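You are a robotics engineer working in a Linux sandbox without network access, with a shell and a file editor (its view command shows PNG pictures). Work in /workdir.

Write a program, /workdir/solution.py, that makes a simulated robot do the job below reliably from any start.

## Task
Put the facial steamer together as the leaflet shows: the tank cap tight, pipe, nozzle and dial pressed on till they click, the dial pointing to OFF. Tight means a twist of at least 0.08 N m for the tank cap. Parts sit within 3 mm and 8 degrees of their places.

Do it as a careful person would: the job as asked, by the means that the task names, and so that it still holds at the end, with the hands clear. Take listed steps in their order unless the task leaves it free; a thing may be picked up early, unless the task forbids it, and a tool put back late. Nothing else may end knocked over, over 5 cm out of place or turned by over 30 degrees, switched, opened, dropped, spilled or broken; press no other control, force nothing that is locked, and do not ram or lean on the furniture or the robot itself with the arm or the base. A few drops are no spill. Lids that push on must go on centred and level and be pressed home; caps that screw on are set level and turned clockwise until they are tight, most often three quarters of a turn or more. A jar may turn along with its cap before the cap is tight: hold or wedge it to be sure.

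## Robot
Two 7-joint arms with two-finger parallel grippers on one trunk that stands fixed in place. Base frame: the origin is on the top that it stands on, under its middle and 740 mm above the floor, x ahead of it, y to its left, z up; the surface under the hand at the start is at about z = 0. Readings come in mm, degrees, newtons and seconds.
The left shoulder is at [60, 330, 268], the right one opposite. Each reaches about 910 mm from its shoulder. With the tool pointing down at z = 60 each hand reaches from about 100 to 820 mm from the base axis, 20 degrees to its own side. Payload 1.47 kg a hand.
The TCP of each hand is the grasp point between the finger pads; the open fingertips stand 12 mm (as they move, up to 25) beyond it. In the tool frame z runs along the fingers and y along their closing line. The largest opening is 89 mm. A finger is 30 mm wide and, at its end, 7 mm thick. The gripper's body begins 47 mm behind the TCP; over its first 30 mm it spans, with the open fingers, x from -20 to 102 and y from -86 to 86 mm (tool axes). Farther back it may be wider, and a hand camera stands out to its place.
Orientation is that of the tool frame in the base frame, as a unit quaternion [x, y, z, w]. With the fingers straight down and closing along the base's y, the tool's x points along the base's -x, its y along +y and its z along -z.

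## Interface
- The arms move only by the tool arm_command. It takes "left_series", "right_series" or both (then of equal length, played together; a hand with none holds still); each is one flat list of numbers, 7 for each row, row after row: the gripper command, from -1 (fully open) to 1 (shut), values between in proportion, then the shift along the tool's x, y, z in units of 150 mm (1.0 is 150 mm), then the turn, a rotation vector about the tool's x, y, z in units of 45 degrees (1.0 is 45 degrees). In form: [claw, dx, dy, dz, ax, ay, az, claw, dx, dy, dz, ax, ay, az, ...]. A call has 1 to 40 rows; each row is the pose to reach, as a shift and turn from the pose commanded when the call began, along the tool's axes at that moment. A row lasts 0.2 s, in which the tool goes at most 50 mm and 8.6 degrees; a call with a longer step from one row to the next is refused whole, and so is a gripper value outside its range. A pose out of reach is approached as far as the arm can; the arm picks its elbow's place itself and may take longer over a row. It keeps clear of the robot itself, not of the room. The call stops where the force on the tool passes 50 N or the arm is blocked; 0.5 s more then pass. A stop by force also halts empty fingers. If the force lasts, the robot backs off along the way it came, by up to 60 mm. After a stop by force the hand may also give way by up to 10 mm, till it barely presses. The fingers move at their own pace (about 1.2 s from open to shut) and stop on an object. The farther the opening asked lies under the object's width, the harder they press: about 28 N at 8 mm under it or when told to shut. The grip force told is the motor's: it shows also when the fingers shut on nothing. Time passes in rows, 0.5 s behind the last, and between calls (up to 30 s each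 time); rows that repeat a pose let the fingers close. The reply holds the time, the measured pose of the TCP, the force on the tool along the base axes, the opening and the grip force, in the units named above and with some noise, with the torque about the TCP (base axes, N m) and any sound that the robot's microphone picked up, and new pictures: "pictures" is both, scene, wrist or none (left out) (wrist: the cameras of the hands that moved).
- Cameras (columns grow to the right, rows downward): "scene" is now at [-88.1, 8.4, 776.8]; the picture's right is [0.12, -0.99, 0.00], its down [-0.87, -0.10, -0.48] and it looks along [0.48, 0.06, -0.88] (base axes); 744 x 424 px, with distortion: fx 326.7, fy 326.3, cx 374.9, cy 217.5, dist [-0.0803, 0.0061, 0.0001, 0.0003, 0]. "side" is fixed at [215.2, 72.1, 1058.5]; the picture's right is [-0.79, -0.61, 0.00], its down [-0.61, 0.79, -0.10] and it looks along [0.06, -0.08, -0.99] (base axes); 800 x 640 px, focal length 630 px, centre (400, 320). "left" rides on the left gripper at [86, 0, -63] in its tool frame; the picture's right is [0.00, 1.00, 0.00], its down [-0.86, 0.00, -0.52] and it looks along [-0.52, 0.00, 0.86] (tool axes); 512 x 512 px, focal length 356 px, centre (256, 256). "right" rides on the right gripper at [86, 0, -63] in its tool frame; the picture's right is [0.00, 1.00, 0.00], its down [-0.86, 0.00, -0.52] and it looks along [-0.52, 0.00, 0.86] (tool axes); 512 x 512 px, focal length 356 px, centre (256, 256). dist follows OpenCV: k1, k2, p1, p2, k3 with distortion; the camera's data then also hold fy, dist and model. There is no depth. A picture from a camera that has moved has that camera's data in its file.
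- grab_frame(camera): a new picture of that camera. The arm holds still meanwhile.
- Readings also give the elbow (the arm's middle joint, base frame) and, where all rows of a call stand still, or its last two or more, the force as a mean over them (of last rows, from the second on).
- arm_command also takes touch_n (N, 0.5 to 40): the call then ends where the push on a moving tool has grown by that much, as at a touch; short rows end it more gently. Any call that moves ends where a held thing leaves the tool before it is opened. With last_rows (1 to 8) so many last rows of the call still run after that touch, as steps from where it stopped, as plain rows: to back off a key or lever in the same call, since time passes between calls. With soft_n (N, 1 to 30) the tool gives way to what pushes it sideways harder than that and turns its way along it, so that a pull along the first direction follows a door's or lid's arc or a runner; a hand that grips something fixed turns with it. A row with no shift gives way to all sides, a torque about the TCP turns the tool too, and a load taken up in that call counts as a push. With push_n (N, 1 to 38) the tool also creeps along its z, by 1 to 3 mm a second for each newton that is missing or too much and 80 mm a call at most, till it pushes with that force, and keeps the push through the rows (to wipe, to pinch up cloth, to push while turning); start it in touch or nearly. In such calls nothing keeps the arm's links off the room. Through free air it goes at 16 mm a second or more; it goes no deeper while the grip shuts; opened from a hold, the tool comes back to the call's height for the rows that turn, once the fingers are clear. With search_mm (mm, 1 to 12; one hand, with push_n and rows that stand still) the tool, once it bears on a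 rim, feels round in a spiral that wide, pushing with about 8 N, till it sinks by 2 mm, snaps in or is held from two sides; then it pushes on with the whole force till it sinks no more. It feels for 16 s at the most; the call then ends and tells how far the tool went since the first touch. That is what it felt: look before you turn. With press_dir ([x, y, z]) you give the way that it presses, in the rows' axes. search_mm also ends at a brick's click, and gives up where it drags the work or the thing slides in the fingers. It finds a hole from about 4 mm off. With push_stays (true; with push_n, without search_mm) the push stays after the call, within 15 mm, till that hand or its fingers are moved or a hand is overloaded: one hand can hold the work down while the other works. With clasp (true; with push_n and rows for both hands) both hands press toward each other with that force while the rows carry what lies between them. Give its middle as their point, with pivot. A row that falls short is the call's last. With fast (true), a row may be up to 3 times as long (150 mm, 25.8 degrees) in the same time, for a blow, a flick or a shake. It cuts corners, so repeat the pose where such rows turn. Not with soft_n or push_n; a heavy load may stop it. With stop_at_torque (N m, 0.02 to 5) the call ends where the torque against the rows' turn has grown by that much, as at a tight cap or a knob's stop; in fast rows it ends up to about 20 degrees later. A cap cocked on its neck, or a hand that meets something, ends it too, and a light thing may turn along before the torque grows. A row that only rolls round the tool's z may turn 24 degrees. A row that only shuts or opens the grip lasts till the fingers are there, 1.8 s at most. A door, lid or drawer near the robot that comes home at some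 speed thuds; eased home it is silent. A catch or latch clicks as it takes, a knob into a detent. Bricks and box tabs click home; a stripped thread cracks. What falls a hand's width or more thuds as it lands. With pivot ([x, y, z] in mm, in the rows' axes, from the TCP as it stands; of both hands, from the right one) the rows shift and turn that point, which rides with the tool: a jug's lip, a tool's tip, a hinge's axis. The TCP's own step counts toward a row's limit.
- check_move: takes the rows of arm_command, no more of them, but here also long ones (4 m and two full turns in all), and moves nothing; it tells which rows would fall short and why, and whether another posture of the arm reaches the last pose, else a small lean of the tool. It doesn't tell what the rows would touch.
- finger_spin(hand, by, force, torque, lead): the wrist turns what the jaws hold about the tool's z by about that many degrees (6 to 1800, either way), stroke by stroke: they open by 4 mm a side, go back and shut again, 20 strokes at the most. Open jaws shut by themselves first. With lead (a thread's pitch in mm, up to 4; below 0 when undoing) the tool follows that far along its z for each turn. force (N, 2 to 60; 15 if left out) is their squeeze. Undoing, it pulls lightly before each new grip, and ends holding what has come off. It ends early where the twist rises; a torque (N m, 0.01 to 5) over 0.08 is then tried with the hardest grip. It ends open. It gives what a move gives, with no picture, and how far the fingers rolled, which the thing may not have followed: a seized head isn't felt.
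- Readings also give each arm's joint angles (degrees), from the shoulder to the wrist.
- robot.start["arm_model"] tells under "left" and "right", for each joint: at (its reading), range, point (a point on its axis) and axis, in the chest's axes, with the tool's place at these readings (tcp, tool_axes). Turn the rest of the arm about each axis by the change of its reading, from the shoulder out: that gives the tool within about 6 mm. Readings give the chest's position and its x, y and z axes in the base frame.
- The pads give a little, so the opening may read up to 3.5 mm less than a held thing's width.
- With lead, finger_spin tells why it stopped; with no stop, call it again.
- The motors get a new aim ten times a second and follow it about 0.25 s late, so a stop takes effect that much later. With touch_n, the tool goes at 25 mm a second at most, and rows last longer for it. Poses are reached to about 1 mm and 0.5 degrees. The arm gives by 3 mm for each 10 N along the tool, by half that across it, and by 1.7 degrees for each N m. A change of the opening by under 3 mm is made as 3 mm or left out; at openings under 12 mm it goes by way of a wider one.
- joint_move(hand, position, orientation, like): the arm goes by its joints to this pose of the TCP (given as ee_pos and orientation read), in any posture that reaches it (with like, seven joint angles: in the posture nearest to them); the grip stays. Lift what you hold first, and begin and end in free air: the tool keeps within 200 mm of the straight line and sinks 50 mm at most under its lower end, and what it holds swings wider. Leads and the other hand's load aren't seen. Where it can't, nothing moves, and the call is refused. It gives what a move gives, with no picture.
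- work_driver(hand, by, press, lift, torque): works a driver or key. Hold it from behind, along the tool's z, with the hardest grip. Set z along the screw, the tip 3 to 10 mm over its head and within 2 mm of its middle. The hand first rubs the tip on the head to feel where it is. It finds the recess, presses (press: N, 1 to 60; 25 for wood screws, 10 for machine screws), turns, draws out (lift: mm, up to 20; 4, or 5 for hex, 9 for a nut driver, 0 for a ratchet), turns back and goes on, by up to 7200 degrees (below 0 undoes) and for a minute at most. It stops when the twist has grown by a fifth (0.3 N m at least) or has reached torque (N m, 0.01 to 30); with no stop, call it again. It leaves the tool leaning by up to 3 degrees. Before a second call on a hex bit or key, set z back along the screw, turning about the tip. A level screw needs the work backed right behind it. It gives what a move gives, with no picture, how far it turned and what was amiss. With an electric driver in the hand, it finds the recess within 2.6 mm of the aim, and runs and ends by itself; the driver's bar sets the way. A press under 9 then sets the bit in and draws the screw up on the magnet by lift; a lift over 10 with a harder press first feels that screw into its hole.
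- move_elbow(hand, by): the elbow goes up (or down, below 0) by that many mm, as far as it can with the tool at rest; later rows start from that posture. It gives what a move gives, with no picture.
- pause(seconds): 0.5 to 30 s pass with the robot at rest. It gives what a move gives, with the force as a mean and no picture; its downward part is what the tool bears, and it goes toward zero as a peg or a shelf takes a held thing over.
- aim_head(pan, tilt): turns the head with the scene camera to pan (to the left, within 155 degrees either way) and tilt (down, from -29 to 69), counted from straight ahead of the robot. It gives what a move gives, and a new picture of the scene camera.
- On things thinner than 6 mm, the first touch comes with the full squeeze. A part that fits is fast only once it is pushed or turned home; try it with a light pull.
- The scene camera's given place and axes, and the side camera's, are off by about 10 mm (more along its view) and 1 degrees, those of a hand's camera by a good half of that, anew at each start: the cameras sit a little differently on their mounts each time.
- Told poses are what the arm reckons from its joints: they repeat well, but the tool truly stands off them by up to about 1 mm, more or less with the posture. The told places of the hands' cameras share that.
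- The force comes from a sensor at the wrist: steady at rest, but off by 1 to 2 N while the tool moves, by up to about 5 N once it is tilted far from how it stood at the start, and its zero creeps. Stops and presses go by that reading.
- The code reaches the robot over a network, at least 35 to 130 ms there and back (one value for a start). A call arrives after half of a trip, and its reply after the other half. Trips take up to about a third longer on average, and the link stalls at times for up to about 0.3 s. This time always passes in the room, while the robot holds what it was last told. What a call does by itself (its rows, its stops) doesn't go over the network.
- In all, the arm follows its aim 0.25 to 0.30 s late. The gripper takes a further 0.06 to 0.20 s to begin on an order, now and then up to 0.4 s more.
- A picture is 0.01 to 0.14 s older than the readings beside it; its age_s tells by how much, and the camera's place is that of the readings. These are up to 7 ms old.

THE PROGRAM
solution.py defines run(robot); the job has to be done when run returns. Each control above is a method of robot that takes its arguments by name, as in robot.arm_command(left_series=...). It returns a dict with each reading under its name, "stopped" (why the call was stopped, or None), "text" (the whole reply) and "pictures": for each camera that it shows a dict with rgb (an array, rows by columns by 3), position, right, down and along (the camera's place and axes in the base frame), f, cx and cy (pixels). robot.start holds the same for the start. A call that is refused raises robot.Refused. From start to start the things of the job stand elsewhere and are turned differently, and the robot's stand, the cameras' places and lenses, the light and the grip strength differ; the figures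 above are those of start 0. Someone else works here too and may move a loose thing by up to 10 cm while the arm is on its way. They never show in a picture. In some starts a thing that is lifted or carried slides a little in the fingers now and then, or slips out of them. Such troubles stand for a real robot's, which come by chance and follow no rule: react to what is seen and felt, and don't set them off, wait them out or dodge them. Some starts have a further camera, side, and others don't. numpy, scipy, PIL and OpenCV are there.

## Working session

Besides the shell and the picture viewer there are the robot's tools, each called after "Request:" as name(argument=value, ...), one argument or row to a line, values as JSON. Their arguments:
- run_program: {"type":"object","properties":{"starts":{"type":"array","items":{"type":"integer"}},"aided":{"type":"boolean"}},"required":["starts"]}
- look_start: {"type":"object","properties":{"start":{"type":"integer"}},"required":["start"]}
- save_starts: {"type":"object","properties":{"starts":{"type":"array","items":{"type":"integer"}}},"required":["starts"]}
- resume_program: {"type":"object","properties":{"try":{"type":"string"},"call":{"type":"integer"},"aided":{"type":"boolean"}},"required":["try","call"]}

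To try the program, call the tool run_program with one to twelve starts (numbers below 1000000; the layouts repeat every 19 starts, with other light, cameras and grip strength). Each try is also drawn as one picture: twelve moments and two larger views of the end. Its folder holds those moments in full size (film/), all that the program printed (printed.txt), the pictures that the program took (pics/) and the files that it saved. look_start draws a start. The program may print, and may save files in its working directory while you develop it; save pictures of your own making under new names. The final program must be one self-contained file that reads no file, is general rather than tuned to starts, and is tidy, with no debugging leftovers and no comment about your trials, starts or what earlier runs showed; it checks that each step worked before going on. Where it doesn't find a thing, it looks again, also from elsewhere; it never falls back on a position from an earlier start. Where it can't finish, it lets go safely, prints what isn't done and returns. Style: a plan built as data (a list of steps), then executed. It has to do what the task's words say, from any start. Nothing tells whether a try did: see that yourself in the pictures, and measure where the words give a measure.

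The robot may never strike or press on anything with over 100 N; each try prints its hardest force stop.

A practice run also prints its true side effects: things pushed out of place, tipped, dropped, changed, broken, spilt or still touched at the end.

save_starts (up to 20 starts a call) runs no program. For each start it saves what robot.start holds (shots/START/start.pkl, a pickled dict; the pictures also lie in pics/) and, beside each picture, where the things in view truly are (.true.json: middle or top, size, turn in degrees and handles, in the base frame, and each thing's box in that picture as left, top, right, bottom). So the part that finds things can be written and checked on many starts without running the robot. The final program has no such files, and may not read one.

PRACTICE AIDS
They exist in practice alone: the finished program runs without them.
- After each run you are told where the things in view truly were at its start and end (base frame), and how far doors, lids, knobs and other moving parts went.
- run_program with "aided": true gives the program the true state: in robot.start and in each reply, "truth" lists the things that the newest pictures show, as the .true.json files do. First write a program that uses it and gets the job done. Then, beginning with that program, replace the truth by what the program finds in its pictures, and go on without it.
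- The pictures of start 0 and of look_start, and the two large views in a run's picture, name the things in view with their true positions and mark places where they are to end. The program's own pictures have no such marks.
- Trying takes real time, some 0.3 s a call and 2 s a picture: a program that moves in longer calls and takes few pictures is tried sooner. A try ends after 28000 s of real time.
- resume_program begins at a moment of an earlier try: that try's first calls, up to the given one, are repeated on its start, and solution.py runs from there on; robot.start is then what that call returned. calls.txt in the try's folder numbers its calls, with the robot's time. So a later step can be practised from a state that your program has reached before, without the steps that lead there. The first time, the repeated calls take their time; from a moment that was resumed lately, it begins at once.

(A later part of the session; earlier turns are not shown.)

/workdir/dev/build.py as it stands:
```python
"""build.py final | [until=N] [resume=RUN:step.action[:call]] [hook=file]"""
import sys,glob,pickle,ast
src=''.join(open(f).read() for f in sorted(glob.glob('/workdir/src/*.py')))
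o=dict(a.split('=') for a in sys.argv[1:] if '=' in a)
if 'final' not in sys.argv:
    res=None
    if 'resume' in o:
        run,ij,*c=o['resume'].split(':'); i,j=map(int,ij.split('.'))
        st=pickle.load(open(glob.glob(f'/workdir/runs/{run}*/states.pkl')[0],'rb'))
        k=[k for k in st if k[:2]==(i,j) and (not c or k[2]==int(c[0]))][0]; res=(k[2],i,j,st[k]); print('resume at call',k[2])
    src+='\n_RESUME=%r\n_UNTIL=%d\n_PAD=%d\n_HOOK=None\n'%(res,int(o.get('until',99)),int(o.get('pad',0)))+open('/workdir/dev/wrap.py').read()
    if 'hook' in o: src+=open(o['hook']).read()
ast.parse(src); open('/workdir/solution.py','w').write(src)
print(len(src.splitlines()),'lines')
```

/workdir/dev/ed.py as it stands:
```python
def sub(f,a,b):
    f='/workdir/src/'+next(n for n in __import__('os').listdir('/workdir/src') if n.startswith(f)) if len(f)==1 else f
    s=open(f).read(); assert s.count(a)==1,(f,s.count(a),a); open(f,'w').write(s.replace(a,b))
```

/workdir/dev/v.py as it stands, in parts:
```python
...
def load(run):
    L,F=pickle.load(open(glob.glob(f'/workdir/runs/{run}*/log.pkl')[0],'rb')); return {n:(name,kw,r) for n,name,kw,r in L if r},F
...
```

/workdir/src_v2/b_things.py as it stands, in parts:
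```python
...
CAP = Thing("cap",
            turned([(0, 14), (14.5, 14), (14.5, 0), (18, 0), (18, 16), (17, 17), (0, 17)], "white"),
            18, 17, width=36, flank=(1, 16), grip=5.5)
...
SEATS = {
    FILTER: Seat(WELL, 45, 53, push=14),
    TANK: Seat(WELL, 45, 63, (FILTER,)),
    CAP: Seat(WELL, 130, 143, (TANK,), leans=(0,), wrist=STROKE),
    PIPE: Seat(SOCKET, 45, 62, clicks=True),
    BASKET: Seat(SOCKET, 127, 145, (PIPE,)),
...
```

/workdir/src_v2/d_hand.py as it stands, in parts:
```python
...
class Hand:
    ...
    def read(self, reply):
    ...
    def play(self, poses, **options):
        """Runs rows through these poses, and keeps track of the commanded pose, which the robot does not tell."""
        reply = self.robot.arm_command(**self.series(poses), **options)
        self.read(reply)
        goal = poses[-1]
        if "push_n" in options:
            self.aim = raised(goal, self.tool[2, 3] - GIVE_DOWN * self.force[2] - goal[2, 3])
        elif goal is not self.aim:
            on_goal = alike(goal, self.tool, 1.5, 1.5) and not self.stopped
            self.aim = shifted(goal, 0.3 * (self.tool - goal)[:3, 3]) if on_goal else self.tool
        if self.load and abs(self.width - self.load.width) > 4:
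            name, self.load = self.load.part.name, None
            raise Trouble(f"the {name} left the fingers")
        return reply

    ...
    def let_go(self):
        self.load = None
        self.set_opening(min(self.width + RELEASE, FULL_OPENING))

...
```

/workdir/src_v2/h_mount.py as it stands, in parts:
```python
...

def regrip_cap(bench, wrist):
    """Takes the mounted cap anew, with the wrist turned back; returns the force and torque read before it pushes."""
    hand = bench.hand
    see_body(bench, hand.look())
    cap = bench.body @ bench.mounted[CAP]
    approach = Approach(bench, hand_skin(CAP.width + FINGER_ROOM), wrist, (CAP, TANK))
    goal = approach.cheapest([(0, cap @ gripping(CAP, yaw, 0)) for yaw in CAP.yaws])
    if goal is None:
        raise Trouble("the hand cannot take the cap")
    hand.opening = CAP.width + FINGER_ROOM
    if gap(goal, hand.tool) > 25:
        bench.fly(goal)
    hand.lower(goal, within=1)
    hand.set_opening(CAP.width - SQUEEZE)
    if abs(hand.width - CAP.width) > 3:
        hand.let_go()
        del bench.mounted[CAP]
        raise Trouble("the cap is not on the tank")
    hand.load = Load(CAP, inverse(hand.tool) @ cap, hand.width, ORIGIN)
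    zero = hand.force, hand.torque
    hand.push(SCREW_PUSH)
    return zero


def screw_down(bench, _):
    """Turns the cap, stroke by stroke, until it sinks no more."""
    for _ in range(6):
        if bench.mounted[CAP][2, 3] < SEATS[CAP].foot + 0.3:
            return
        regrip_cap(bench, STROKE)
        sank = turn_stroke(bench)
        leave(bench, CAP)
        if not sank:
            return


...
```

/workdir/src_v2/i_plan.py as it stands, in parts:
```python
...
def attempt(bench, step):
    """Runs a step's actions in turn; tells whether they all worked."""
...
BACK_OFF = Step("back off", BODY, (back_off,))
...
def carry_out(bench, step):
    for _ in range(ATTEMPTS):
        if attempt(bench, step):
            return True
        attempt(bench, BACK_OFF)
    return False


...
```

```bash
cd /workdir && cat > /tmp/e.py <<'EOF'
exec(open('dev/ed.py').read())
sub('h','''        if bench.mounted[CAP][2, 3] < SEATS[CAP].foot + 0.3:
            return
        regrip_cap''','''        regrip_cap''')
sub('d','''            name, self.load = self.load.part.name, None
            raise Trouble''','''            name = self.load.part.name
            self.let_go()
            raise Trouble''')
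sub('i','''        attempt(bench, BACK_OFF)
    return False''','''        if not attempt(bench, BACK_OFF):
            attempt(bench, BACK_OFF)
    return False''')
EOF
python /tmp/e.py && python dev/build.py pad=1
```

```text
2138 lines
```

Request:
run_program(
  starts=[3,4,5,6,7,8,9,12,13,15,16,17],
  aided=true,
)

```text
start 3: the program ran to its end; ended at 1706 s after 996 calls; force stops 0; side effects: none; picture: runs/031_start3/film.png
truly, at the start (base frame, mm): steamer body middle [246.0, 41.0, 32.0], turned -90.0 degrees; charcoal filter middle [295.0, 307.0, 19.0], turned -90.0 degrees; water tank middle [285.0, 372.0, 53.0], turned -90.0 degrees; aroma basket middle [216.0, -193.0, 18.0], turned -92.0 degrees; aroma wick middle [286.0, -201.0, 23.0], turned -92.0 degrees; tank cap middle [225.0, 242.0, 13.0], turned -90.0 degrees; steam pipe middle [275.0, -356.0, 54.0], turned -92.0 degrees; swivel nozzle middle [270.0, -273.0, 41.0], turned -72.0 degrees; dial knob middle [295.0, 247.0, 13.0], turned -150.0 degrees; steamer leaflet middle [540.0, -33.0, 133.0], turned -85.0 degrees; left steamer tray middle [255.0, 327.0, 7.0], turned -90.0 degrees; right steamer tray middle [243.0, -279.0, 7.0], turned -92.0 degrees; honey stock carton middle [640.0, 425.0, 55.0], turned -91.0 degrees
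truly, at the end (base frame, mm): steamer body middle [255.0, 22.0, 32.0], turned -91.0 degrees; charcoal filter middle [278.0, 64.0, 60.0], turned -90.0 degrees; water tank middle [278.0, 63.0, 94.0], turned -75.0 degrees; aroma basket middle [276.0, -23.0, 141.0], turned -66.0 degrees; aroma wick middle [276.0, -23.0, 149.0], turned -28.0 degrees; tank cap middle [278.0, 63.0, 139.0], turned 150.0 degrees; steam pipe middle [277.0, -22.0, 95.0], turned -36.0 degrees; swivel nozzle middle [266.0, -23.0, 169.0], turned -90.0 degrees; dial knob middle [218.0, 22.0, 54.0], turned -94.0 degrees; left steamer tray middle [255.0, 327.0, 7.0], turned -90.0 degrees; right steamer tray middle [243.0, -279.0, 7.0], turned -92.0 degrees; olive stock carton middle [640.0, -380.0, 55.0], turned -92.0 degrees; honey stock carton middle [640.0, 425.0, 55.0], turned -91.0 degrees; steamer leaflet middle [540.0, -33.0, 133.0], turned -85.0 degrees; aloe stock carton middle [640.0, 665.0, 55.0], turned -88.0 degrees
                                                                                                                                                                                                                                                                                                                                                                                                                                                                                                                                                                                                                                                                                                                                                                                                                                                                                                                                                                                                                                                                                                                                                                                                                                                                                                                                                                                                                                       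                                                                                                                                                                                                                                                                                                                                                                                                                                                                                                                                                                                                                                                                                                                                                                                                                                                                                                                                                     
TROUBLES [(403, 'the basket cannot be taken as it is needed'), (583, 'the basket cannot be taken as it is needed'), (816, 'the nozzle does not go home'), (865, 'the nozzle does not enter its seat')]

start 4: the program ran to its end; ended at 922 s after 508 calls; force stops 0; side effects: none; picture: runs/031_start4/film.png
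truly, at the start (base frame, mm): steamer body middle [259.0, 73.0, 32.0], turned -109.0 degrees; charcoal filter middle [295.0, 307.0, 19.0], turned -90.0 degrees; water tank middle [285.0, 372.0, 53.0], turned -90.0 degrees; aroma basket middle [216.0, -169.0, 18.0], turned -88.0 degrees; aroma wick middle [286.0, -171.0, 23.0], turned -88.0 degrees; tank cap middle [225.0, 242.0, 13.0], turned -90.0 degrees; steam pipe middle [287.0, -326.0, 54.0], turned -88.0 degrees; swivel nozzle middle [276.0, -244.0, 41.0], turned -68.0 degrees; dial knob middle [295.0, 247.0, 13.0], turned -150.0 degrees; steamer leaflet middle [522.0, -5.0, 133.0], turned -105.0 degrees; right steamer tray middle [249.0, -253.0, 7.0], turned -88.0 degrees; left steamer tray middle [255.0, 327.0, 7.0], turned -90.0 degrees; olive stock carton middle [640.0, -380.0, 55.0], turned -92.0 degrees
truly, at the end (base frame, mm): steamer body middle [260.0, 72.0, 32.0], turned -110.0 degrees; charcoal filter middle [295.0, 104.0, 60.0], turned -94.0 degrees; water tank middle [295.0, 105.0, 94.0], turned -115.0 degrees; aroma basket middle [266.0, 24.0, 141.0], turned -83.0 degrees; aroma wick middle [266.0, 24.0, 149.0], turned -83.0 degrees; tank cap middle [295.0, 105.0, 139.0], turned 129.0 degrees; steam pipe middle [266.0, 23.0, 95.0], turned -25.0 degrees; swivel nozzle middle [256.0, 27.0, 169.0], turned -113.0 degrees; dial knob middle [295.0, 247.0, 13.0], turned -150.0 degrees; right steamer tray middle [249.0, -253.0, 7.0], turned -88.0 degrees; left steamer tray middle [255.0, 327.0, 7.0], turned -90.0 degrees; olive stock carton middle [640.0, -380.0, 55.0], turned -92.0 degrees; honey stock carton middle [640.0, 425.0, 55.0], turned -91.0 degrees; aloe stock carton middle [640.0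, 665.0, 55.0], turned -88.0 degrees; steamer leaflet middle [522.0, -5.0, 133.0], turned -105.0 degrees
                                                                                                                                                                                                                                                                                                                                                                                                                                                                                                                                                                                                                                                                                                                                                                                                                                                                                                                                                                                                                                                                                                                                                                                                                                                                                                                                                                                                                                                                                                                                                                                                                                                                                                                                                                                                                                                                                                                                                                                                                                                                                                                                                                                                                                                                                                                                                                                     
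TROUBLES [(354, 'the nozzle does not go home'), (442, 'the left hand met something on its way down'), (469, 'the nozzle sticks fast'), (487, 'the nozzle does not go home'), (504, 'the nozzle sticks fast')]

start 5: the program ran to its end; ended at 712 s after 399 calls; force stops 0; side effects: none; picture: runs/031_start5/film.png
truly, at the start (base frame, mm): steamer body middle [246.0, 73.0, 32.0], turned -89.0 degrees; charcoal filter middle [295.0, 307.0, 19.0], turned -90.0 degrees; water tank middle [285.0, 372.0, 53.0], turned -90.0 degrees; aroma basket middle [220.0, -197.0, 18.0], turned -76.0 degrees; aroma wick middle [289.0, -185.0, 23.0], turned -76.0 degrees; tank cap middle [225.0, 242.0, 13.0], turned -90.0 degrees; steam pipe middle [322.0, -336.0, 54.0], turned -76.0 degrees; swivel nozzle middle [294.0, -259.0, 41.0], turned -56.0 degrees; dial knob middle [295.0, 247.0, 13.0], turned -150.0 degrees; steamer leaflet middle [532.0, -8.0, 133.0], turned -84.0 degrees; left steamer tray middle [255.0, 327.0, 7.0], turned -90.0 degrees; right steamer tray middle [270.0, -272.0, 7.0], turned -76.0 degrees; olive stock carton middle [640.0, -380.0, 55.0], turned -92.0 degrees; honey stock carton middle [640.0, 425.0, 55.0], turned -91.0 degrees
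truly, at the end (base frame, mm): steamer body middle [246.0, 73.0, 32.0], turned -89.0 degrees; charcoal filter middle [267.0, 115.0, 60.0], turned -89.0 degrees; water tank middle [267.0, 115.0, 94.0], turned -70.0 degrees; aroma basket middle [270.0, 30.0, 141.0], turned -60.0 degrees; aroma wick middle [270.0, 30.0, 149.0], turned -59.0 degrees; tank cap middle [267.0, 115.0, 139.0], turned 169.0 degrees; steam pipe middle [269.0, 29.0, 95.0], turned -14.0 degrees; swivel nozzle middle [261.0, 29.0, 168.0], turned -88.0 degrees; dial knob middle [209.0, 72.0, 54.0], turned -90.0 degrees; right steamer tray middle [270.0, -272.0, 7.0], turned -76.0 degrees; left steamer tray middle [255.0, 327.0, 7.0], turned -90.0 degrees; olive stock carton middle [640.0, -380.0, 55.0], turned -92.0 degrees; honey stock carton middle [640.0, 425.0, 55.0], turned -91.0 degrees; steamer leaflet middle [532.0, -8.0, 133.0], turned -84.0 degrees; aloe stock carton middle [640.0, 665.0, 55.0], turned -88.0 degrees
                                                                                                                                                                                                                                                                                                                                                                                                                                                                                                                                                                                                                                                                                                                                                                                                                                                                                                                                                                                                                                                                                                                                                                                                                                                                                                                                                                                                                                         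                                                                                                                                                                                                                                                                                                                                                                                                                                                                                                                                                                                                                                                                                                                                                                                                                                                                                                                                                                                                                                                                                                                                              
TROUBLES []

start 6: the program ran to its end; ended at 718 s after 402 calls; force stops 0; side effects: none; picture: runs/031_start6/film.png
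truly, at the start (base frame, mm): steamer body middle [323.0, 16.0, 32.0], turned -106.0 degrees; charcoal filter middle [345.0, 257.0, 19.0], turned -90.0 degrees; water tank middle [335.0, 322.0, 53.0], turned -90.0 degrees; aroma basket middle [277.0, -194.0, 18.0], turned -96.0 degrees; aroma wick middle [346.0, -206.0, 23.0], turned -96.0 degrees; tank cap middle [275.0, 192.0, 13.0], turned -90.0 degrees; steam pipe middle [326.0, -360.0, 54.0], turned -96.0 degrees; swivel nozzle middle [326.0, -277.0, 41.0], turned -76.0 degrees; dial knob middle [345.0, 197.0, 13.0], turned -150.0 degrees; steamer leaflet middle [598.0, -49.0, 133.0], turned -90.0 degrees; left steamer tray middle [305.0, 277.0, 7.0], turned -90.0 degrees; right steamer tray middle [299.0, -281.0, 7.0], turned -96.0 degrees
truly, at the end (base frame, mm): steamer body middle [323.0, 16.0, 32.0], turned -107.0 degrees; charcoal filter middle [356.0, 50.0, 60.0], turned -92.0 degrees; water tank middle [356.0, 50.0, 94.0], turned -95.0 degrees; aroma basket middle [331.0, -32.0, 141.0], turned -83.0 degrees; aroma wick middle [332.0, -32.0, 149.0], turned -83.0 degrees; tank cap middle [356.0, 50.0, 139.0], turned 131.0 degrees; steam pipe middle [331.0, -32.0, 95.0], turned -53.0 degrees; swivel nozzle middle [323.0, -30.0, 168.0], turned -106.0 degrees; dial knob middle [287.0, 27.0, 54.0], turned -107.0 degrees; right steamer tray middle [299.0, -281.0, 7.0], turned -96.0 degrees; left steamer tray middle [305.0, 277.0, 7.0], turned -90.0 degrees; olive stock carton middle [690.0, -430.0, 55.0], turned -92.0 degrees; honey stock carton middle [690.0, 375.0, 55.0], turned -91.0 degrees; aloe stock carton middle [690.0, 615.0, 55.0], turned -88.0 degrees
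                                                                                                                                                                                                                                                                                                                                                                                                                                                                                                                                                                                                                                                                                                                                                                                                                                                                                                                                                                                                                                                                                                                                                                                                                                                                                                                                                                                                                                                                                                                                                                                                                                                                                                                                                                                                                                                                                                                                                                                                                                                                                                                                                                                                                                                                                                                                                                                                                                                                                                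                                                                                       
TROUBLES []

start 7: the program ran to its end; ended at 747 s after 426 calls; force stops 1, the hardest at 52 N; side effects: none; picture: runs/031_start7/film.png
truly, at the start (base frame, mm): steamer body middle [259.0, 54.0, 32.0], turned -112.0 degrees; charcoal filter middle [295.0, 307.0, 19.0], turned -90.0 degrees; water tank middle [285.0, 372.0, 53.0], turned -90.0 degrees; aroma basket middle [219.0, -195.0, 18.0], turned -94.0 degrees; aroma wick middle [288.0, -206.0, 23.0], turned -94.0 degrees; tank cap middle [225.0, 242.0, 13.0], turned -90.0 degrees; steam pipe middle [272.0, -360.0, 54.0], turned -94.0 degrees; swivel nozzle middle [270.0, -277.0, 41.0], turned -74.0 degrees; dial knob middle [295.0, 247.0, 13.0], turned -150.0 degrees; steamer leaflet middle [545.0, -30.0, 133.0], turned -84.0 degrees; left steamer tray middle [255.0, 327.0, 7.0], turned -90.0 degrees; right steamer tray middle [243.0, -282.0, 7.0], turned -94.0 degrees; honey stock carton middle [640.0, 425.0, 55.0], turned -91.0 degrees
truly, at the end (base frame, mm): steamer body middle [259.0, 54.0, 32.0], turned -112.0 degrees; charcoal filter middle [295.0, 85.0, 60.0], turned -97.0 degrees; water tank middle [295.0, 85.0, 94.0], turned -75.0 degrees; aroma basket middle [263.0, 5.0, 141.0], turned -85.0 degrees; aroma wick middle [263.0, 6.0, 149.0], turned -71.0 degrees; tank cap middle [295.0, 85.0, 139.0], turned 135.0 degrees; steam pipe middle [263.0, 5.0, 95.0], turned -25.0 degrees; swivel nozzle middle [255.0, 8.0, 168.0], turned -112.0 degrees; dial knob middle [225.0, 68.0, 54.0], turned -111.0 degrees; right steamer tray middle [243.0, -282.0, 7.0], turned -94.0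 degrees; left steamer tray middle [255.0, 327.0, 7.0], turned -90.0 degrees; olive stock carton middle [640.0, -380.0, 55.0], turned -92.0 degrees; honey stock carton middle [640.0, 425.0, 55.0], turned -91.0 degrees; steamer leaflet middle [545.0, -30.0, 133.0], turned -84.0 degrees; aloe stock carton middle [640.0, 665.0, 55.0], turned -88.0 degrees
                                                                                                                                                                                                                                                                                                                                                                                                                                                                                                                                                                                                                                                                                                                                                                                                                                                                                                                                                                                                                                                                                                                                                                                                                                                                                                                                                                                                                                                                                                                                                                                                                                                                                                                                                                                                                                                                                                                                                                                                                                                                                                                             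                                                                                                                                                                                                                                                                                                                                                                                                                                                          
TROUBLES []

start 8: the program ran to its end; ended at 740 s after 402 calls; force stops 0; side effects: none; picture: runs/031_start8/film.png
truly, at the start (base frame, mm): steamer body middle [260.0, 65.0, 32.0], turned -100.0 degrees; charcoal filter middle [300.0, 308.0, 19.0], turned -90.0 degrees; water tank middle [290.0, 373.0, 53.0], turned -90.0 degrees; aroma basket middle [221.0, -182.0, 18.0], turned -79.0 degrees; aroma wick middle [291.0, -173.0, 23.0], turned -79.0 degrees; tank cap middle [230.0, 243.0, 13.0], turned -90.0 degrees; steam pipe middle [316.0, -326.0, 54.0], turned -79.0 degrees; swivel nozzle middle [292.0, -248.0, 41.0], turned -59.0 degrees; dial knob middle [300.0, 248.0, 13.0], turned -150.0 degrees; steamer leaflet middle [547.0, 69.0, 133.0], turned -85.0 degrees; right steamer tray middle [267.0, -260.0, 7.0], turned -79.0 degrees; left steamer tray middle [260.0, 328.0, 7.0], turned -90.0 degrees; olive stock carton middle [640.0, -380.0, 55.0], turned -92.0 degrees
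truly, at the end (base frame, mm): steamer body middle [260.0, 65.0, 32.0], turned -100.0 degrees; charcoal filter middle [289.0, 102.0, 60.0], turned -71.0 degrees; water tank middle [289.0, 102.0, 94.0], turned -67.0 degrees; aroma basket middle [274.0, 18.0, 141.0], turned -60.0 degrees; aroma wick middle [274.0, 18.0, 149.0], turned -60.0 degrees; tank cap middle [289.0, 102.0, 139.0], turned 169.0 degrees; steam pipe middle [274.0, 18.0, 95.0], turned -14.0 degrees; swivel nozzle middle [265.0, 20.0, 168.0], turned -100.0 degrees; dial knob middle [224.0, 72.0, 54.0], turned -100.0 degrees; right steamer tray middle [267.0, -260.0, 7.0], turned -79.0 degrees; left steamer tray middle [260.0, 328.0, 7.0], turned -90.0 degrees; olive stock carton middle [640.0, -380.0, 55.0], turned -92.0 degrees; honey stock carton middle [640.0, 425.0, 55.0], turned -91.0 degrees; aloe stock carton middle [640.0, 665.0, 55.0], turned -88.0 degrees
                                                                                                                                                                                                                                                                                                                                                                                                                                                                                                                                                                                                                                                                                                                                                                                                                                                                                                                                                                                                                                                                                                                                                                                                                                                                                                                                                                                                                                                                                                         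                                                                                                                                                                                                                                                                                                                                                                                                                                                                                                                                                                                                                                                                                                                                                                                                                                                                                                                                                                                                                                                                              
TROUBLES []

start 9: the program ran to its end; ended at 726 s after 444 calls; force stops 1, the hardest at 50 N; side effects: none; picture: runs/031_start9/film.png
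truly, at the start (base frame, mm): steamer body middle [207.0, -193.0, 32.0], turned -73.0 degrees; charcoal filter middle [245.0, 57.0, 19.0], turned -90.0 degrees; water tank middle [235.0, 122.0, 53.0], turned -90.0 degrees; aroma basket middle [178.0, -437.0, 18.0], turned -93.0 degrees; aroma wick middle [248.0, -446.0, 23.0], turned -93.0 degrees; tank cap middle [175.0, -8.0, 13.0], turned -90.0 degrees; steam pipe middle [235.0, -600.0, 54.0], turned -93.0 degrees; swivel nozzle middle [231.0, -518.0, 41.0], turned -73.0 degrees; dial knob middle [245.0, -3.0, 13.0], turned -150.0 degrees; steamer leaflet middle [481.0, -267.0, 133.0], turned -100.0 degrees; honey stock carton middle [590.0, 175.0, 55.0], turned -91.0 degrees; left steamer tray middle [205.0, 77.0, 7.0], turned -90.0 degrees; right steamer tray middle [204.0, -524.0, 7.0], turned -93.0 degrees
truly, at the end (base frame, mm): steamer body middle [246.0, -179.0, 32.0], turned -97.0 degrees; charcoal filter middle [272.0, -140.0, 60.0], turned 173.0 degrees; water tank middle [272.0, -140.0, 94.0], turned -83.0 degrees; aroma basket middle [263.0, -225.0, 141.0], turned -40.0 degrees; aroma wick middle [263.0, -225.0, 149.0], turned -10.0 degrees; tank cap middle [272.0, -140.0, 139.0], turned 39.0 degrees; steam pipe middle [262.0, -225.0, 95.0], turned -11.0 degrees; swivel nozzle middle [253.0, -224.0, 169.0], turned -96.0 degrees; dial knob middle [209.0, -175.0, 54.0], turned -96.0 degrees; right steamer tray middle [204.0, -524.0, 7.0], turned -93.0 degrees; aloe stock carton middle [590.0, 415.0, 55.0], turned -88.0 degrees; honey stock carton middle [590.0, 175.0, 55.0], turned -91.0 degrees; olive stock carton middle [590.0, -630.0, 55.0], turned -92.0 degrees; steamer leaflet middle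 [481.0, -267.0, 133.0], turned -100.0 degrees; left steamer tray middle [205.0, 77.0, 7.0], turned -90.0 degrees
                                                                                                                                                                                                                                                                                                                                                                                                                                                                                                                                                                                                                                                                                                                                                                                                                                                                                                                                                                                                                                                                                                                                                                                                                                                                                                                                                                                                                                                                                                                                                                                                                                                                                                                                                                                                                                                                                                                                                                                                                                                                                                                                                                                                                                                                                                                                                                              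                                                                                                                                                                                                         
TROUBLES []

start 12: the program ran to its end; ended at 726 s after 395 calls; force stops 0; side effects: none; picture: runs/031_start12/film.png
truly, at the start (base frame, mm): steamer body middle [193.0, -178.0, 32.0], turned -83.0 degrees; charcoal filter middle [245.0, 57.0, 19.0], turned -90.0 degrees; water tank middle [235.0, 122.0, 53.0], turned -90.0 degrees; aroma basket middle [174.0, -409.0, 18.0], turned -90.0 degrees; aroma wick middle [244.0, -414.0, 23.0], turned -90.0 degrees; tank cap middle [175.0, -8.0, 13.0], turned -90.0 degrees; steam pipe middle [237.0, -569.0, 54.0], turned -90.0 degrees; swivel nozzle middle [230.0, -487.0, 41.0], turned -70.0 degrees; dial knob middle [245.0, -3.0, 13.0], turned -150.0 degrees; steamer leaflet middle [481.0, -194.0, 133.0], turned -96.0 degrees; honey stock carton middle [590.0, 175.0, 55.0], turned -91.0 degrees; right steamer tray middle [203.0, -494.0, 7.0], turned -90.0 degrees; left steamer tray middle [205.0, 77.0, 7.0], turned -90.0 degrees
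truly, at the end (base frame, mm): steamer body middle [233.0, -165.0, 32.0], turned -105.0 degrees; charcoal filter middle [265.0, -130.0, 60.0], turned 180.0 degrees; water tank middle [265.0, -131.0, 94.0], turned -41.0 degrees; aroma basket middle [243.0, -213.0, 141.0], turned -13.0 degrees; aroma wick middle [243.0, -213.0, 149.0], turned -33.0 degrees; tank cap middle [265.0, -131.0, 139.0], turned 66.0 degrees; steam pipe middle [242.0, -213.0, 95.0], turned 0.0 degrees; swivel nozzle middle [234.0, -211.0, 168.0], turned -105.0 degrees; dial knob middle [197.0, -155.0, 54.0], turned -106.0 degrees; right steamer tray middle [203.0, -494.0, 7.0], turned -90.0 degrees; aloe stock carton middle [590.0, 415.0, 55.0], turned -88.0 degrees; honey stock carton middle [590.0, 175.0, 55.0], turned -91.0 degrees; olive stock carton middle [590.0, -630.0, 55.0], turned -92.0 degrees; left steamer tray middle [205.0, 77.0, 7.0], turned -90.0 degrees
                                                                                                                                                                                                                                                                                                                                                                                                                                                                                                                                                                                                                                                                                                                                                                                                                                                                                                                                                                                                                                                                                                                                                                                                                                                                                                                                                                                                                                                                                              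                                                                                                                                                                                                                                                                                                                                                                                                                                                                                                                                                                                                                                                                                                                                                                                                                                                                                                                                                                                                                                                                                         
TROUBLES []

start 13: the program ran to its end; ended at 686 s after 390 calls; force stops 0; side effects: none; picture: runs/031_start13/film.png
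truly, at the start (base frame, mm): steamer body middle [193.0, -203.0, 32.0], turned -88.0 degrees; charcoal filter middle [248.0, 57.0, 19.0], turned -91.0 degrees; water tank middle [238.0, 122.0, 53.0], turned -91.0 degrees; aroma wick middle [235.0, -435.0, 23.0], turned -81.0 degrees; tank cap middle [177.0, -7.0, 13.0], turned -91.0 degrees; steam pipe middle [254.0, -589.0, 54.0], turned -81.0 degrees; swivel nozzle middle [233.0, -510.0, 41.0], turned -61.0 degrees; dial knob middle [247.0, -3.0, 13.0], turned -151.0 degrees; steamer leaflet middle [508.0, -239.0, 133.0], turned -86.0 degrees; left steamer tray middle [208.0, 77.0, 7.0], turned -91.0 degrees; right steamer tray middle [208.0, -521.0, 7.0], turned -81.0 degrees; honey stock carton middle [590.0, 175.0, 55.0], turned -91.0 degrees
truly, at the end (base frame, mm): steamer body middle [233.0, -190.0, 32.0], turned -111.0 degrees; charcoal filter middle [269.0, -158.0, 60.0], turned 174.0 degrees; water tank middle [268.0, -159.0, 94.0], turned -32.0 degrees; aroma wick middle [238.0, -238.0, 149.0], turned -27.0 degrees; tank cap middle [268.0, -159.0, 139.0], turned 73.0 degrees; steam pipe middle [238.0, -239.0, 95.0], turned 3.0 degrees; swivel nozzle middle [229.0, -236.0, 168.0], turned -110.0 degrees; dial knob middle [198.0, -177.0, 54.0], turned -111.0 degrees; right steamer tray middle [208.0, -521.0, 7.0], turned -81.0 degrees; aloe stock carton middle [590.0, 415.0, 55.0], turned -88.0 degrees; honey stock carton middle [590.0, 175.0, 55.0], turned -91.0 degrees; olive stock carton middle [590.0, -630.0, 55.0], turned -92.0 degrees; left steamer tray middle [208.0, 77.0, 7.0], turned -91.0 degrees
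                                                                                                                                                                                                                                                                                                                                                                                                                                                                                                                                                                                                                                                                                                                                                                                                                                                                                                                                                                                                                                                                                                                                                                                                                                                                                                                                                                                                                                                                                                                                                                                                                                                                                                                                                                                                                                                                                                                                                                                                                                                                                                                                                                                                                                                                                                                                                                                                                                                                                                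                                                                                       
TROUBLES []

start 15: the program ran to its end; ended at 860 s after 482 calls; force stops 0; side effects: none; picture: runs/031_start15/film.png
truly, at the start (base frame, mm): steamer body middle [238.0, 81.0, 32.0], turned -88.0 degrees; charcoal filter middle [295.0, 307.0, 19.0], turned -90.0 degrees; water tank middle [285.0, 372.0, 53.0], turned -90.0 degrees; aroma basket middle [221.0, -177.0, 18.0], turned -84.0 degrees; aroma wick middle [291.0, -175.0, 23.0], turned -84.0 degrees; tank cap middle [225.0, 242.0, 13.0], turned -90.0 degrees; steam pipe middle [302.0, -330.0, 54.0], turned -84.0 degrees; swivel nozzle middle [285.0, -249.0, 41.0], turned -64.0 degrees; dial knob middle [295.0, 247.0, 13.0], turned -150.0 degrees; steamer leaflet middle [558.0, 21.0, 133.0], turned -105.0 degrees; left steamer tray middle [255.0, 327.0, 7.0], turned -90.0 degrees; right steamer tray middle [259.0, -259.0, 7.0], turned -84.0 degrees; honey stock carton middle [640.0, 425.0, 55.0], turned -91.0 degrees
truly, at the end (base frame, mm): steamer body middle [238.0, 81.0, 32.0], turned -88.0 degrees; charcoal filter middle [259.0, 124.0, 60.0], turned -103.0 degrees; water tank middle [258.0, 124.0, 94.0], turned -71.0 degrees; aroma basket middle [261.0, 38.0, 141.0], turned -66.0 degrees; aroma wick middle [262.0, 38.0, 149.0], turned -66.0 degrees; tank cap middle [258.0, 124.0, 139.0], turned 169.0 degrees; steam pipe middle [262.0, 38.0, 95.0], turned -18.0 degrees; swivel nozzle middle [251.0, 37.0, 169.0], turned -87.0 degrees; dial knob middle [201.0, 80.0, 54.0], turned -89.0 degrees; right steamer tray middle [259.0, -259.0, 7.0], turned -84.0 degrees; left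 steamer tray middle [255.0, 327.0, 7.0], turned -90.0 degrees; olive stock carton middle [640.0, -380.0, 55.0], turned -92.0 degrees; honey stock carton middle [640.0, 425.0, 55.0], turned -91.0 degrees; aloe stock carton middle [640.0, 665.0, 55.0], turned -88.0 degrees
                                                                                                                                                                                                                                                                                                                                                                                                                                                                                                                                                                                                                                                                                                                                                                                                                                                                                                                                                                                                                                                                                                                                                                                                                                                                                                                                                                                                                                                                                                                                                                                                                                                                                                                                                                                                                                                                                                                                                                                                                                                                                                                                                                                                               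                                                                                                                                                                                                                                                                                                                       
TROUBLES [(402, 'the hand cannot set the dial on its seat')]

start 16: the program ran to its end; ended at 866 s after 492 calls; force stops 0; side effects: none; picture: runs/031_start16/film.png
truly, at the start (base frame, mm): steamer body middle [265.0, 82.0, 32.0], turned -92.0 degrees; charcoal filter middle [295.0, 307.0, 19.0], turned -90.0 degrees; water tank middle [285.0, 372.0, 53.0], turned -90.0 degrees; aroma basket middle [222.0, -188.0, 18.0], turned -82.0 degrees; aroma wick middle [292.0, -183.0, 23.0], turned -82.0 degrees; tank cap middle [225.0, 242.0, 13.0], turned -90.0 degrees; steam pipe middle [308.0, -338.0, 54.0], turned -82.0 degrees; swivel nozzle middle [289.0, -257.0, 41.0], turned -62.0 degrees; dial knob middle [295.0, 247.0, 13.0], turned -150.0 degrees; steamer leaflet middle [531.0, -4.0, 133.0], turned -77.0 degrees; left steamer tray middle [255.0, 327.0, 7.0], turned -90.0 degrees; right steamer tray middle [263.0, -268.0, 7.0], turned -82.0 degrees
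truly, at the end (base frame, mm): steamer body middle [265.0, 82.0, 32.0], turned -92.0 degrees; charcoal filter middle [289.0, 123.0, 60.0], turned -62.0 degrees; water tank middle [288.0, 122.0, 94.0], turned -100.0 degrees; aroma basket middle [285.0, 37.0, 141.0], turned -69.0 degrees; aroma wick middle [285.0, 37.0, 149.0], turned -70.0 degrees; tank cap middle [288.0, 122.0, 139.0], turned 140.0 degrees; steam pipe middle [285.0, 37.0, 95.0], turned -25.0 degrees; swivel nozzle middle [275.0, 37.0, 169.0], turned -92.0 degrees; dial knob middle [228.0, 83.0, 54.0], turned -90.0 degrees; right steamer tray middle [263.0, -268.0, 7.0], turned -82.0 degrees; left steamer tray middle [255.0, 327.0, 7.0], turned -90.0 degrees; olive stock carton middle [640.0, -380.0, 55.0], turned -92.0 degrees; honey stock carton middle [640.0, 425.0, 55.0], turned -91.0 degrees; aloe stock carton middle [640.0, 665.0, 55.0], turned -88.0 degrees; steamer leaflet middle [531.0, -4.0, 133.0], turned -77.0 degrees
                                                                                                                                                                                                                                                                                                                                                                                                                                                                                                                                                                                                                                                                                                                                                                                                                                                                                                                                                                                                                                                                                                                                                                                                                                                                                                                                                                                                                                        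                                                                                                                                                                                                                                                                                                                                                                                                                                                                                                                                                                                                                                                                                                                                                                                                                                                                                                                                                                                                                                                                                                                                               
TROUBLES []

start 17: the program ran to its end; ended at 785 s after 523 calls; force stops 0; side effects: steamer dial is still touched; picture: runs/031_start17/film.png
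truly, at the start (base frame, mm): steamer body middle [266.0, 65.0, 32.0], turned -86.0 degrees; charcoal filter middle [295.0, 307.0, 19.0], turned -90.0 degrees; water tank middle [285.0, 372.0, 53.0], turned -90.0 degrees; aroma basket middle [220.0, -168.0, 18.0], turned -92.0 degrees; aroma wick middle [290.0, -175.0, 23.0], turned -92.0 degrees; tank cap middle [225.0, 242.0, 13.0], turned -90.0 degrees; steam pipe middle [279.0, -330.0, 54.0], turned -92.0 degrees; swivel nozzle middle [274.0, -248.0, 41.0], turned -72.0 degrees; dial knob middle [295.0, 247.0, 13.0], turned -150.0 degrees; steamer leaflet middle [531.0, 67.0, 133.0], turned -76.0 degrees; right steamer tray middle [247.0, -254.0, 7.0], turned -92.0 degrees; left steamer tray middle [255.0, 327.0, 7.0], turned -90.0 degrees; olive stock carton middle [640.0, -380.0, 55.0], turned -92.0 degrees
truly, at the end (base frame, mm): steamer body middle [204.0, 78.0, 32.0], turned -89.0 degrees; charcoal filter middle [225.0, 120.0, 60.0], turned -92.0 degrees; water tank middle [225.0, 120.0, 94.0], turned -107.0 degrees; aroma basket middle [226.0, 34.0, 141.0], turned -75.0 degrees; aroma wick middle [227.0, 34.0, 149.0], turned -61.0 degrees; tank cap middle [225.0, 120.0, 139.0], turned -47.0 degrees; steam pipe middle [226.0, 34.0, 95.0], turned -31.0 degrees; swivel nozzle middle [217.0, 34.0, 168.0], turned -89.0 degrees; dial knob middle [167.0, 77.0, 54.0], turned -90.0 degrees; left steamer tray middle [255.0, 327.0, 7.0], turned -90.0 degrees; right steamer tray middle [247.0, -254.0, 7.0], turned -92.0 degrees; olive stock carton middle [640.0, -380.0, 55.0], turned -92.0 degrees; steamer leaflet middle [531.0, 67.0, 133.0], turned -76.0 degrees
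                                                                                                                                                                                                                                                                                                                                                                                                                                                                                                                                                                                                                                                                                                                                                                                                                                                                                                                                                                                                                                                                                                                                                                                                                                                                                                                                                                                                                                                                                                                                                                                                                                                                                                                                                                                                                                                                                                                                                                                                         
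TROUBLES [(410, 'the left hand fell short'), (413, 'the left hand fell short'), (416, 'the left hand fell short'), (436, 'the left hand fell short'), (439, 'the left hand fell short'), (442, 'the left hand fell short'), (462, 'the left hand fell short'), (465, 'the left hand fell short'), (468, 'the left hand fell short'), (488, 'the left hand fell short'), (491, 'the left hand fell short'), (494, 'the left hand fell short'), (514, 'the left hand fell short'), (517, 'the left hand fell short'), (520, 'the left hand fell short'), (523, 'the left hand fell short')]
```

```bash
cd /workdir && cat > dev/p.sh <<'EOF'
#!/bin/bash
# p.sh RUN_startN
grep -v "scan_part\|^ *$" /workdir/runs/$1/printed.txt | cut -c1-${W:-190}
EOF
W=200 dev/p.sh 031_start4 | awk '/== step 9.0/,0' | grep -v "check " | head -90
```

```text
== step 9.0 set_on nozzle (call 307, cpu 69)
      truth [276.0, -244.0, 41.0] -68.0 0 [4.0, 78.0]
   PICK nozzle right polar [ 21.5 238.2  55.    1.    0.    8.   -0. ] stretch 130 leeway 13 tilt 0->0 purchase 22 cpu 69
310 t548 r set_on>take>pick>come_over>fly>rise>move [267.2  23.5 230.2] yaw-124 j7 -2 F[ 0.  -0.5  0. ] T[0.06, 0.0, -0.01] w45.9  
311 t551 r set_on>take>pick>come_over>fly>move [ 282.3 -242.6  229.6] yaw-157 j7 -6 F[-0.2  0.1  0.5] T[-0.03, -0.02, -0.02] w53.1  
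312 LOOK r set_on>take>pick>come_over>look [ 282.5 -242.3  229.7]
      fit nozzle track_round>track>fit_part 0.91/1.00 e49 at[ 284.9 -241.4    4. ] moved[ 0.1 -0.1  0. ] err[ 0.5 -0.7  0. ] 0.2
313 t553 r set_on>take>pick>come_over>lower>move [ 282.5 -242.3  229.7] yaw-158 j7 -5 F[ 0.  -0.2  0.2] T[0.02, 0.01, -0.01] w53.1  
314 t558 r set_on>take>pick>come_over>lower>feel [ 282.5 -242.7  122.3] yaw-158 j7 -5 F[-0.1 -0.4  0.3] T[0.05, -0.02, -0.01] w53.1  
315 LOOK r set_on>take>pick>come_over>look [ 282.5 -242.7  122.4]
      fit nozzle track_round>track>fit_part 0.92/1.00 e71 at[ 284.8 -241.3    4. ] moved[-0.  0.  0.] err[ 0.5 -0.7  0. ] 0.4
316 t560 r set_on>take>pick>lower>move [ 281.6 -242.7  122.4] yaw-158 j7 -5 F[-0.1 -0.4  0.3] T[0.05, -0.02, -0.01] w53.1  
317 t563 r set_on>take>pick>lower>feel [ 281.5 -243.1   55. ] yaw-158 j7 -14 F[-0.2 -0.3  0.4] T[0.03, -0.04, -0.02] w53.1  
318 t565 r set_on>take>pick>set_opening [ 281.4 -243.1   55. ] yaw-157 j7 -15 F[-0.3 -0.4  0.7] T[0.04, -0.03, -0.01] w39.9  
319 t566 r set_on>take>pick>feel [ 281.7 -242.9   69.7] yaw-157 j7 -14 F[-0.3 -0.5  0. ] T[0.06, -0.05, 0.0] w39.9  
321 t568 r set_on>bring>fly>rise>move [ 281.7 -243.2  251.2] yaw-157 j7 -12 F[-0.1 -0.5 -0.2] T[0.07, -0.02, -0.01] w39.9  
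322 t571 r set_on>bring>fly>move [262.   25.7 251.2] yaw-197 j7 59 F[ 0.  -0.5 -0.2] T[0.06, -0.02, 0.0] w39.6  
323 LOOK r set_on>bring>look [262.2  25.3 251.1]
      fit body set_on>bring>see_body 0.82/0.91 e195 at[260.3  72.6  -0.3] moved[ 0.4 -0.2 -0.3] err[ 1.3 -0.4 -0.3] 0.7
324 t573 r set_on>bring>lower>move [263.4  25.4 250.8] yaw-197 j7 59 F[-0.1 -0.5  0.1] T[0.06, -0.03, 0.0] w39.6  
325 t574 r set_on>bring>lower>feel [263.5  25.1 231. ] yaw-197 j7 59 F[ 0.  -0.5  0. ] T[0.06, 0.0, -0.01] w39.6  
326 LOOK r set_on>bring>look [263.6  25.3 231.4]
      held nozzle before err[ 0.9 -0.7  0.4] 4.2 after err[ 0.9 -0.7  0.4] 4.2 
      fit body set_on>bring>see_body 0.82/0.86 e196 at[260.4  72.5  -0.2] moved[ 0.  -0.1 -0.2] err[ 1.4 -0.5 -0.2] 0.7
      fit stack set_on>bring>see_seat 0.79/0.57 e49 at[260.3  72.4  -0.2] moved[-0.1 -0.   0. ] 
327 t577 r set_on>bring>move [263.7  25.5 226.7] yaw-197 j7 59 F[-0.1 -0.6  0.1] T[0.09, -0.02, -0.01] w39.6  
328 t583 r set_on>insert>feel [263.6  25.  191.4] yaw-197 j7 60 F[ 0.5 -0.4  0.5] T[0.09, -0.02, 0.0] w39.6  ["stopped in row 27 (right hand): the force on the tool changed by as much as was asked; th
329 t585 r set_on>insert>push [263.5  25.1 191.1] yaw-197 j7 60 F[ 0.6 -1.6  5.1] T[-0.03, -0.08, 0.0] w39.6 {'push_n': 6} 
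330 t587 r set_on>insert>push [263.6  25.2 190.8] yaw-197 j7 60 F[ 0.2 -0.9  7.3] T[0.0, -0.03, 0.0] w39.6 {'push_n': 8.0} 
331 t589 r set_on>leave>let_go>set_opening [263.5  25.1 190.9] yaw-197 j7 60 F[-0.  -0.4  0.6] T[0.05, 0.0, 0.0] w48.8  
332 t590 r set_on>leave>move [263.1  24.8 249.8] yaw-197 j7 59 F[ 0.  -0.3  0.2] T[0.05, 0.0, -0.01] w48.8  
== step 9.1 check_aim nozzle (call 332, cpu 70)
      truth [253.0, 30.0, 177.0] -112.0 10 [135.0, 218.0]
333 t591 r check_aim>see_aim>overlook>hands_for>use>park>move [263.2  24.6 295.1] yaw-197 j7 59 F[ 0.  -0.5  0.2] T[0.06, -0.01, 0.0] w48.8  
334 t595 r check_aim>see_aim>overlook>hands_for>use>park>move [ 377.7 -347.   293.4] yaw-183 j7 -6 F[ 0.  -0.2  0.4] T[0.03, 0.0, -0.02] w39.9  
335 pause {'seconds': 0.5}
337 t600 l check_aim>see_aim>overlook>fly>move [291.3  45.4 286.1] yaw52 j7 -77 F[-0.7 -0.7  0.1] T[0.11, -0.11, 0.0] w70.0  
338 t602 l check_aim>see_aim>overlook>fly>move [272.2  29.2 285.7] yaw44 j7 -82 F[-0.7 -0.6 -0.3] T[0.09, -0.1, -0.01] w70.0  
339 LOOK l check_aim>see_aim>overlook>look [272.4  29.5 285.6]
      fit body check_aim>see_aim>see_body 0.70/1.00 e87 at[259.1  72.9  -0.1] moved[-1.3  0.4 -0.1] err[ 0.1 -0.1 -0.1] 0.6
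      fit nozzle check_aim>see_aim 0.34/1.00 e-12 at[264.6  22.9 139. ] moved[-1.5 -1.3 -0.8] mid err[11.1 -4.8 -5.1] TILT10/3
341 t606 l check_aim>see_aim>overlook>fly>move [261.8  30.1 285. ] yaw-236 j7 -5 F[-0.8 -0.6  0. ] T[0.1, -0.13, -0.01] w70.0  
342 LOOK l check_aim>see_aim>overlook>look [261.8  30.1 285. ]
      fit body check_aim>see_aim>see_body 0.77/1.00 e138 at[259.4  72.7   0. ] moved[ 0.4 -0.2  0. ] err[ 0.4 -0.3  0. ] 0.5
      fit nozzle check_aim>see_aim 0.85/1.00 e57 at[266.7  24.  141. ] moved[ 0.3 -0.   1.2] mid err[ 8.1 -3.6 -3.6] TILT10/10
== step 9.2 press_home nozzle (call 342, cpu 71)
      truth [253.0, 30.0, 177.0] -112.0 10 [135.0, 218.0]
343 LOOK l press_home>look [261.8  30.1 285. ]
      fit body press_home>see_body 0.78/1.00 e141 at[259.4  72.8  -0. ] moved[-0.  0. -0.] err[ 0.4 -0.2 -0. ] 0.5
345 t610 l press_home>fly>move [276.4  20.7 268.7] yaw-198 j7 33 F[-0.5 -0.8  0.1] T[0.11, -0.09, 0.01] w0.0  
346 t612 l press_home>set_opening [276.3  20.6 268.6] yaw-198 j7 33 F[-0.7 -0.5 -0. ] T[0.1, -0.1, 0.01] w0.0  
347 t613 l press_home>lower>feel [276.1  20.9 242.1] yaw-198 j7 33 F[-0.6 -0.7  0. ] T[0.1, -0.09, 0.02] w0.0  
348 t616 l press_home>feel [276.9  20.  230.6] yaw-198 j7 34 F[-0.6 -1.   0.3] T[0.14, -0.09, 0.03] w0.0  ["stopped in row 12 (left hand): the force on the tool changed by as much as was asked; the co
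349 t618 l press_home>push [276.8  20.  230.2] yaw-198 j7 34 F[-0.7 -0.4  5.2] T[0.12, -0.07, 0.02] w0.0 {'push_n': 6} 
350 t620 l press_home>push [275.4  22.  226.4] yaw-198 j7 33 F[ 0.  -0.6 11.9] T[0.17, 0.02, 0.02] w0.0 {'push_n': 13} 
351 t622 l press_home>push [276.5  20.  225.6] yaw-198 j7 34 F[ 0.9 -0.4 19.5] T[0.24, 0.04, 0.04] w0.0 {'push_n': 20} 
352 t624 l press_home>push [276.2  20.7 225.1] yaw-198 j7 33 F[ 2.1 -1.4 25.6] T[0.27, 0.07, -0.02] w0.0 {'push_n': 26} 
353 t626 l press_home>push [277.1  20.1 223.7] yaw-198 j7 34 F[ 4.9 -1.5 31.1] T[0.25, 0.09, 0.04] w0.0 {'push_n': 32} 
354 t628 l press_home>push [279.2  19.6 222.9] yaw-198 j7 34 F[ 7.5 -2.6 37.4] T[0.24, 0.05, 0.04] w0.0 {'push_n': 38} 
!! TROUBLE the nozzle does not go home
Trying to click the nozzle onto the pipe: the nozzle does not go home.
355 t630 l back_off>rise>move [279.1  20.3 223.7] yaw-198 j7 33 F[-0.7 -1.5  2.5] T[0.08, -0.06, 0.02] w0.0  
356 pause {'seconds': 3}
== step 9.0 set_on nozzle (call 356, cpu 72)
      truth [255.0, 29.0, 169.0] -113.0 6 [129.0, 209.0]
   PICK nozzle left polar [-56.  369.  180.1  37.5   0.    0.    0. ] stretch 333 leeway 114 tilt 0->0 purchase 24 cpu 72
359 t635 l set_on>take>pick>come_over>fly>rise>move [278.4  21.2 228.9] yaw-198 j7 33 F[-0.4 -0.5 -0.1] T[0.08, -0.08, 0.02] w52.8  
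360 t636 l set_on>take>pick>come_over>fly>move [266.4  23.3 230. ] yaw-199 j7 31 F[-0.5 -0.7  0.1] T[0.11, -0.08, 0.0] w52.8  
361 LOOK l set_on>take>pick>come_over>look [266.4  23.2 229.9]
      fit nozzle track_round>track>fit_part 0.47/1.00 e10 at[264.8  24.6 131. ] moved[-1.6  0.6  0. ] mid err[ 9.8 -4.4 -5. ] TILT6/0
363 t641 l set_on>take>hunt>overlook>fly>move [328.  -69.  294.4] yaw-236 j7 0 F[-0.8 -0.7 -0.1] T[0.11, -0.13, -0.01] w69.6  
364 LOOK l set_on>take>hunt>overlook>look [328.  -69.2 294.7]
      fit nozzle take>hunt>fit_part 0.43/1.00 e3 at[267.7  21.4 131. ] moved[ 1.3 -2.7  0. ] mid err[12.7 -7.6 -5. ] TILT6/0
      fit nozzle take>hunt>fit_part 0.55/1.00 e14 at[264.8  22.8 135. ] moved[-1.6 -1.2  0. ] mid err[ 9.8 -6.2 -1. ] TILT6/0
      fit nozzle take>hunt>fit_part 0.47/1.00 e6 at[268.6  18.  139. ] moved[ 2.3 -6.1  0. ] mid err[ 13.6 -11.    3. ] TILT6/0
      fit nozzle take>hunt>fit_part 0.28/1.00 e-12 at[268.2  19.4 143. ] moved[ 1.9 -4.6  0. ] mid err[13.2 -9.6  7. ] TILT6/0
366 t653 l set_on>take>hunt>study>overlook>fly>move [175.5 129.1 229.1] yaw44 j7 -80 F[-0.4 -0.9  0.1] T[0.13, -0.07, 0.0] w69.6  
367 t654 l set_on>take>hunt>study>overlook>lower>move [175.7 128.9 229.2] yaw44 j7 -80 F[-0.5 -1.   0. ] T[0.15, -0.08, 0.0] w69.6  
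368 t658 l set_on>take>hunt>study>overlook>lower>feel [175.8 129.1 149.9] yaw44 j7 -80 F[-1.  -0.7  0.4] T[0.11, -0.15, 0.0] w69.6  
369 LOOK l set_on>take>hunt>study>overlook>look [175.9 129.3 150. ]
371 t660 l set_on>take>hunt>study>overlook>fly>rise>move [176.1 129.7 230. ] yaw44 j7 -80 F[-0.8 -0.8  0.5] T[0.11, -0.12, 0.0] w69.6  
372 t663 l set_on>take>hunt>study>overlook>fly>move [199.2 126.3 230.5] yaw-236 j7 -16 F[-0.8 -0.5  0.2] T[0.07, -0.12, 0.0] w69.6  
373 t664 l set_on>take>hunt>study>overlook>lower>move [199.3 126.8 229.8] yaw-236 j7 -16 F[-0.8 -0.6  0.2] T[0.09, -0.13, 0.0] w69.6  
374 t668 l set_on>take>hunt>study>overlook>lower>feel [199.3 127.3 150.2] yaw-236 j7 -16 F[-0.8 -0.6  0.1] T[0.08, -0.13, 0.0] w69.6  
375 LOOK l set_on>take>hunt>study>overlook>look [199.3 127.4 150. ]
377 t671 l set_on>take>hunt>study>overlook>fly>rise>move [199.4 127.4 230.6] yaw-236 j7 -16 F[-0.6 -0.6 -0.1] T[0.09, -0.1, 0.0] w69.6  
378 t674 l set_on>take>hunt>study>overlook>fly>move [205.4 150.3 229.7] yaw-156 j7 46 F[-0.6 -0.7 -0.2] T[0.11, -0.1, -0.01] w69.6  
379 t678 l set_on>take>hunt>study>overlook>lower>feel [205.6 150.  150.3] yaw-156 j7 45 F[-0.9 -0.6  0.2] T[0.08, -0.14, 0.0] w69.6  
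380 LOOK l set_on>take>hunt>study>overlook>look [205.7 150.1 150.5]
      fit nozzle hunt>study>fit_part 0.04/0.99 e-114 at[162.  120.4  23. ] moved[-1.8 -0.3  1.9] mid err[ -67.1  111.9 -146.3] TILT6/90
```

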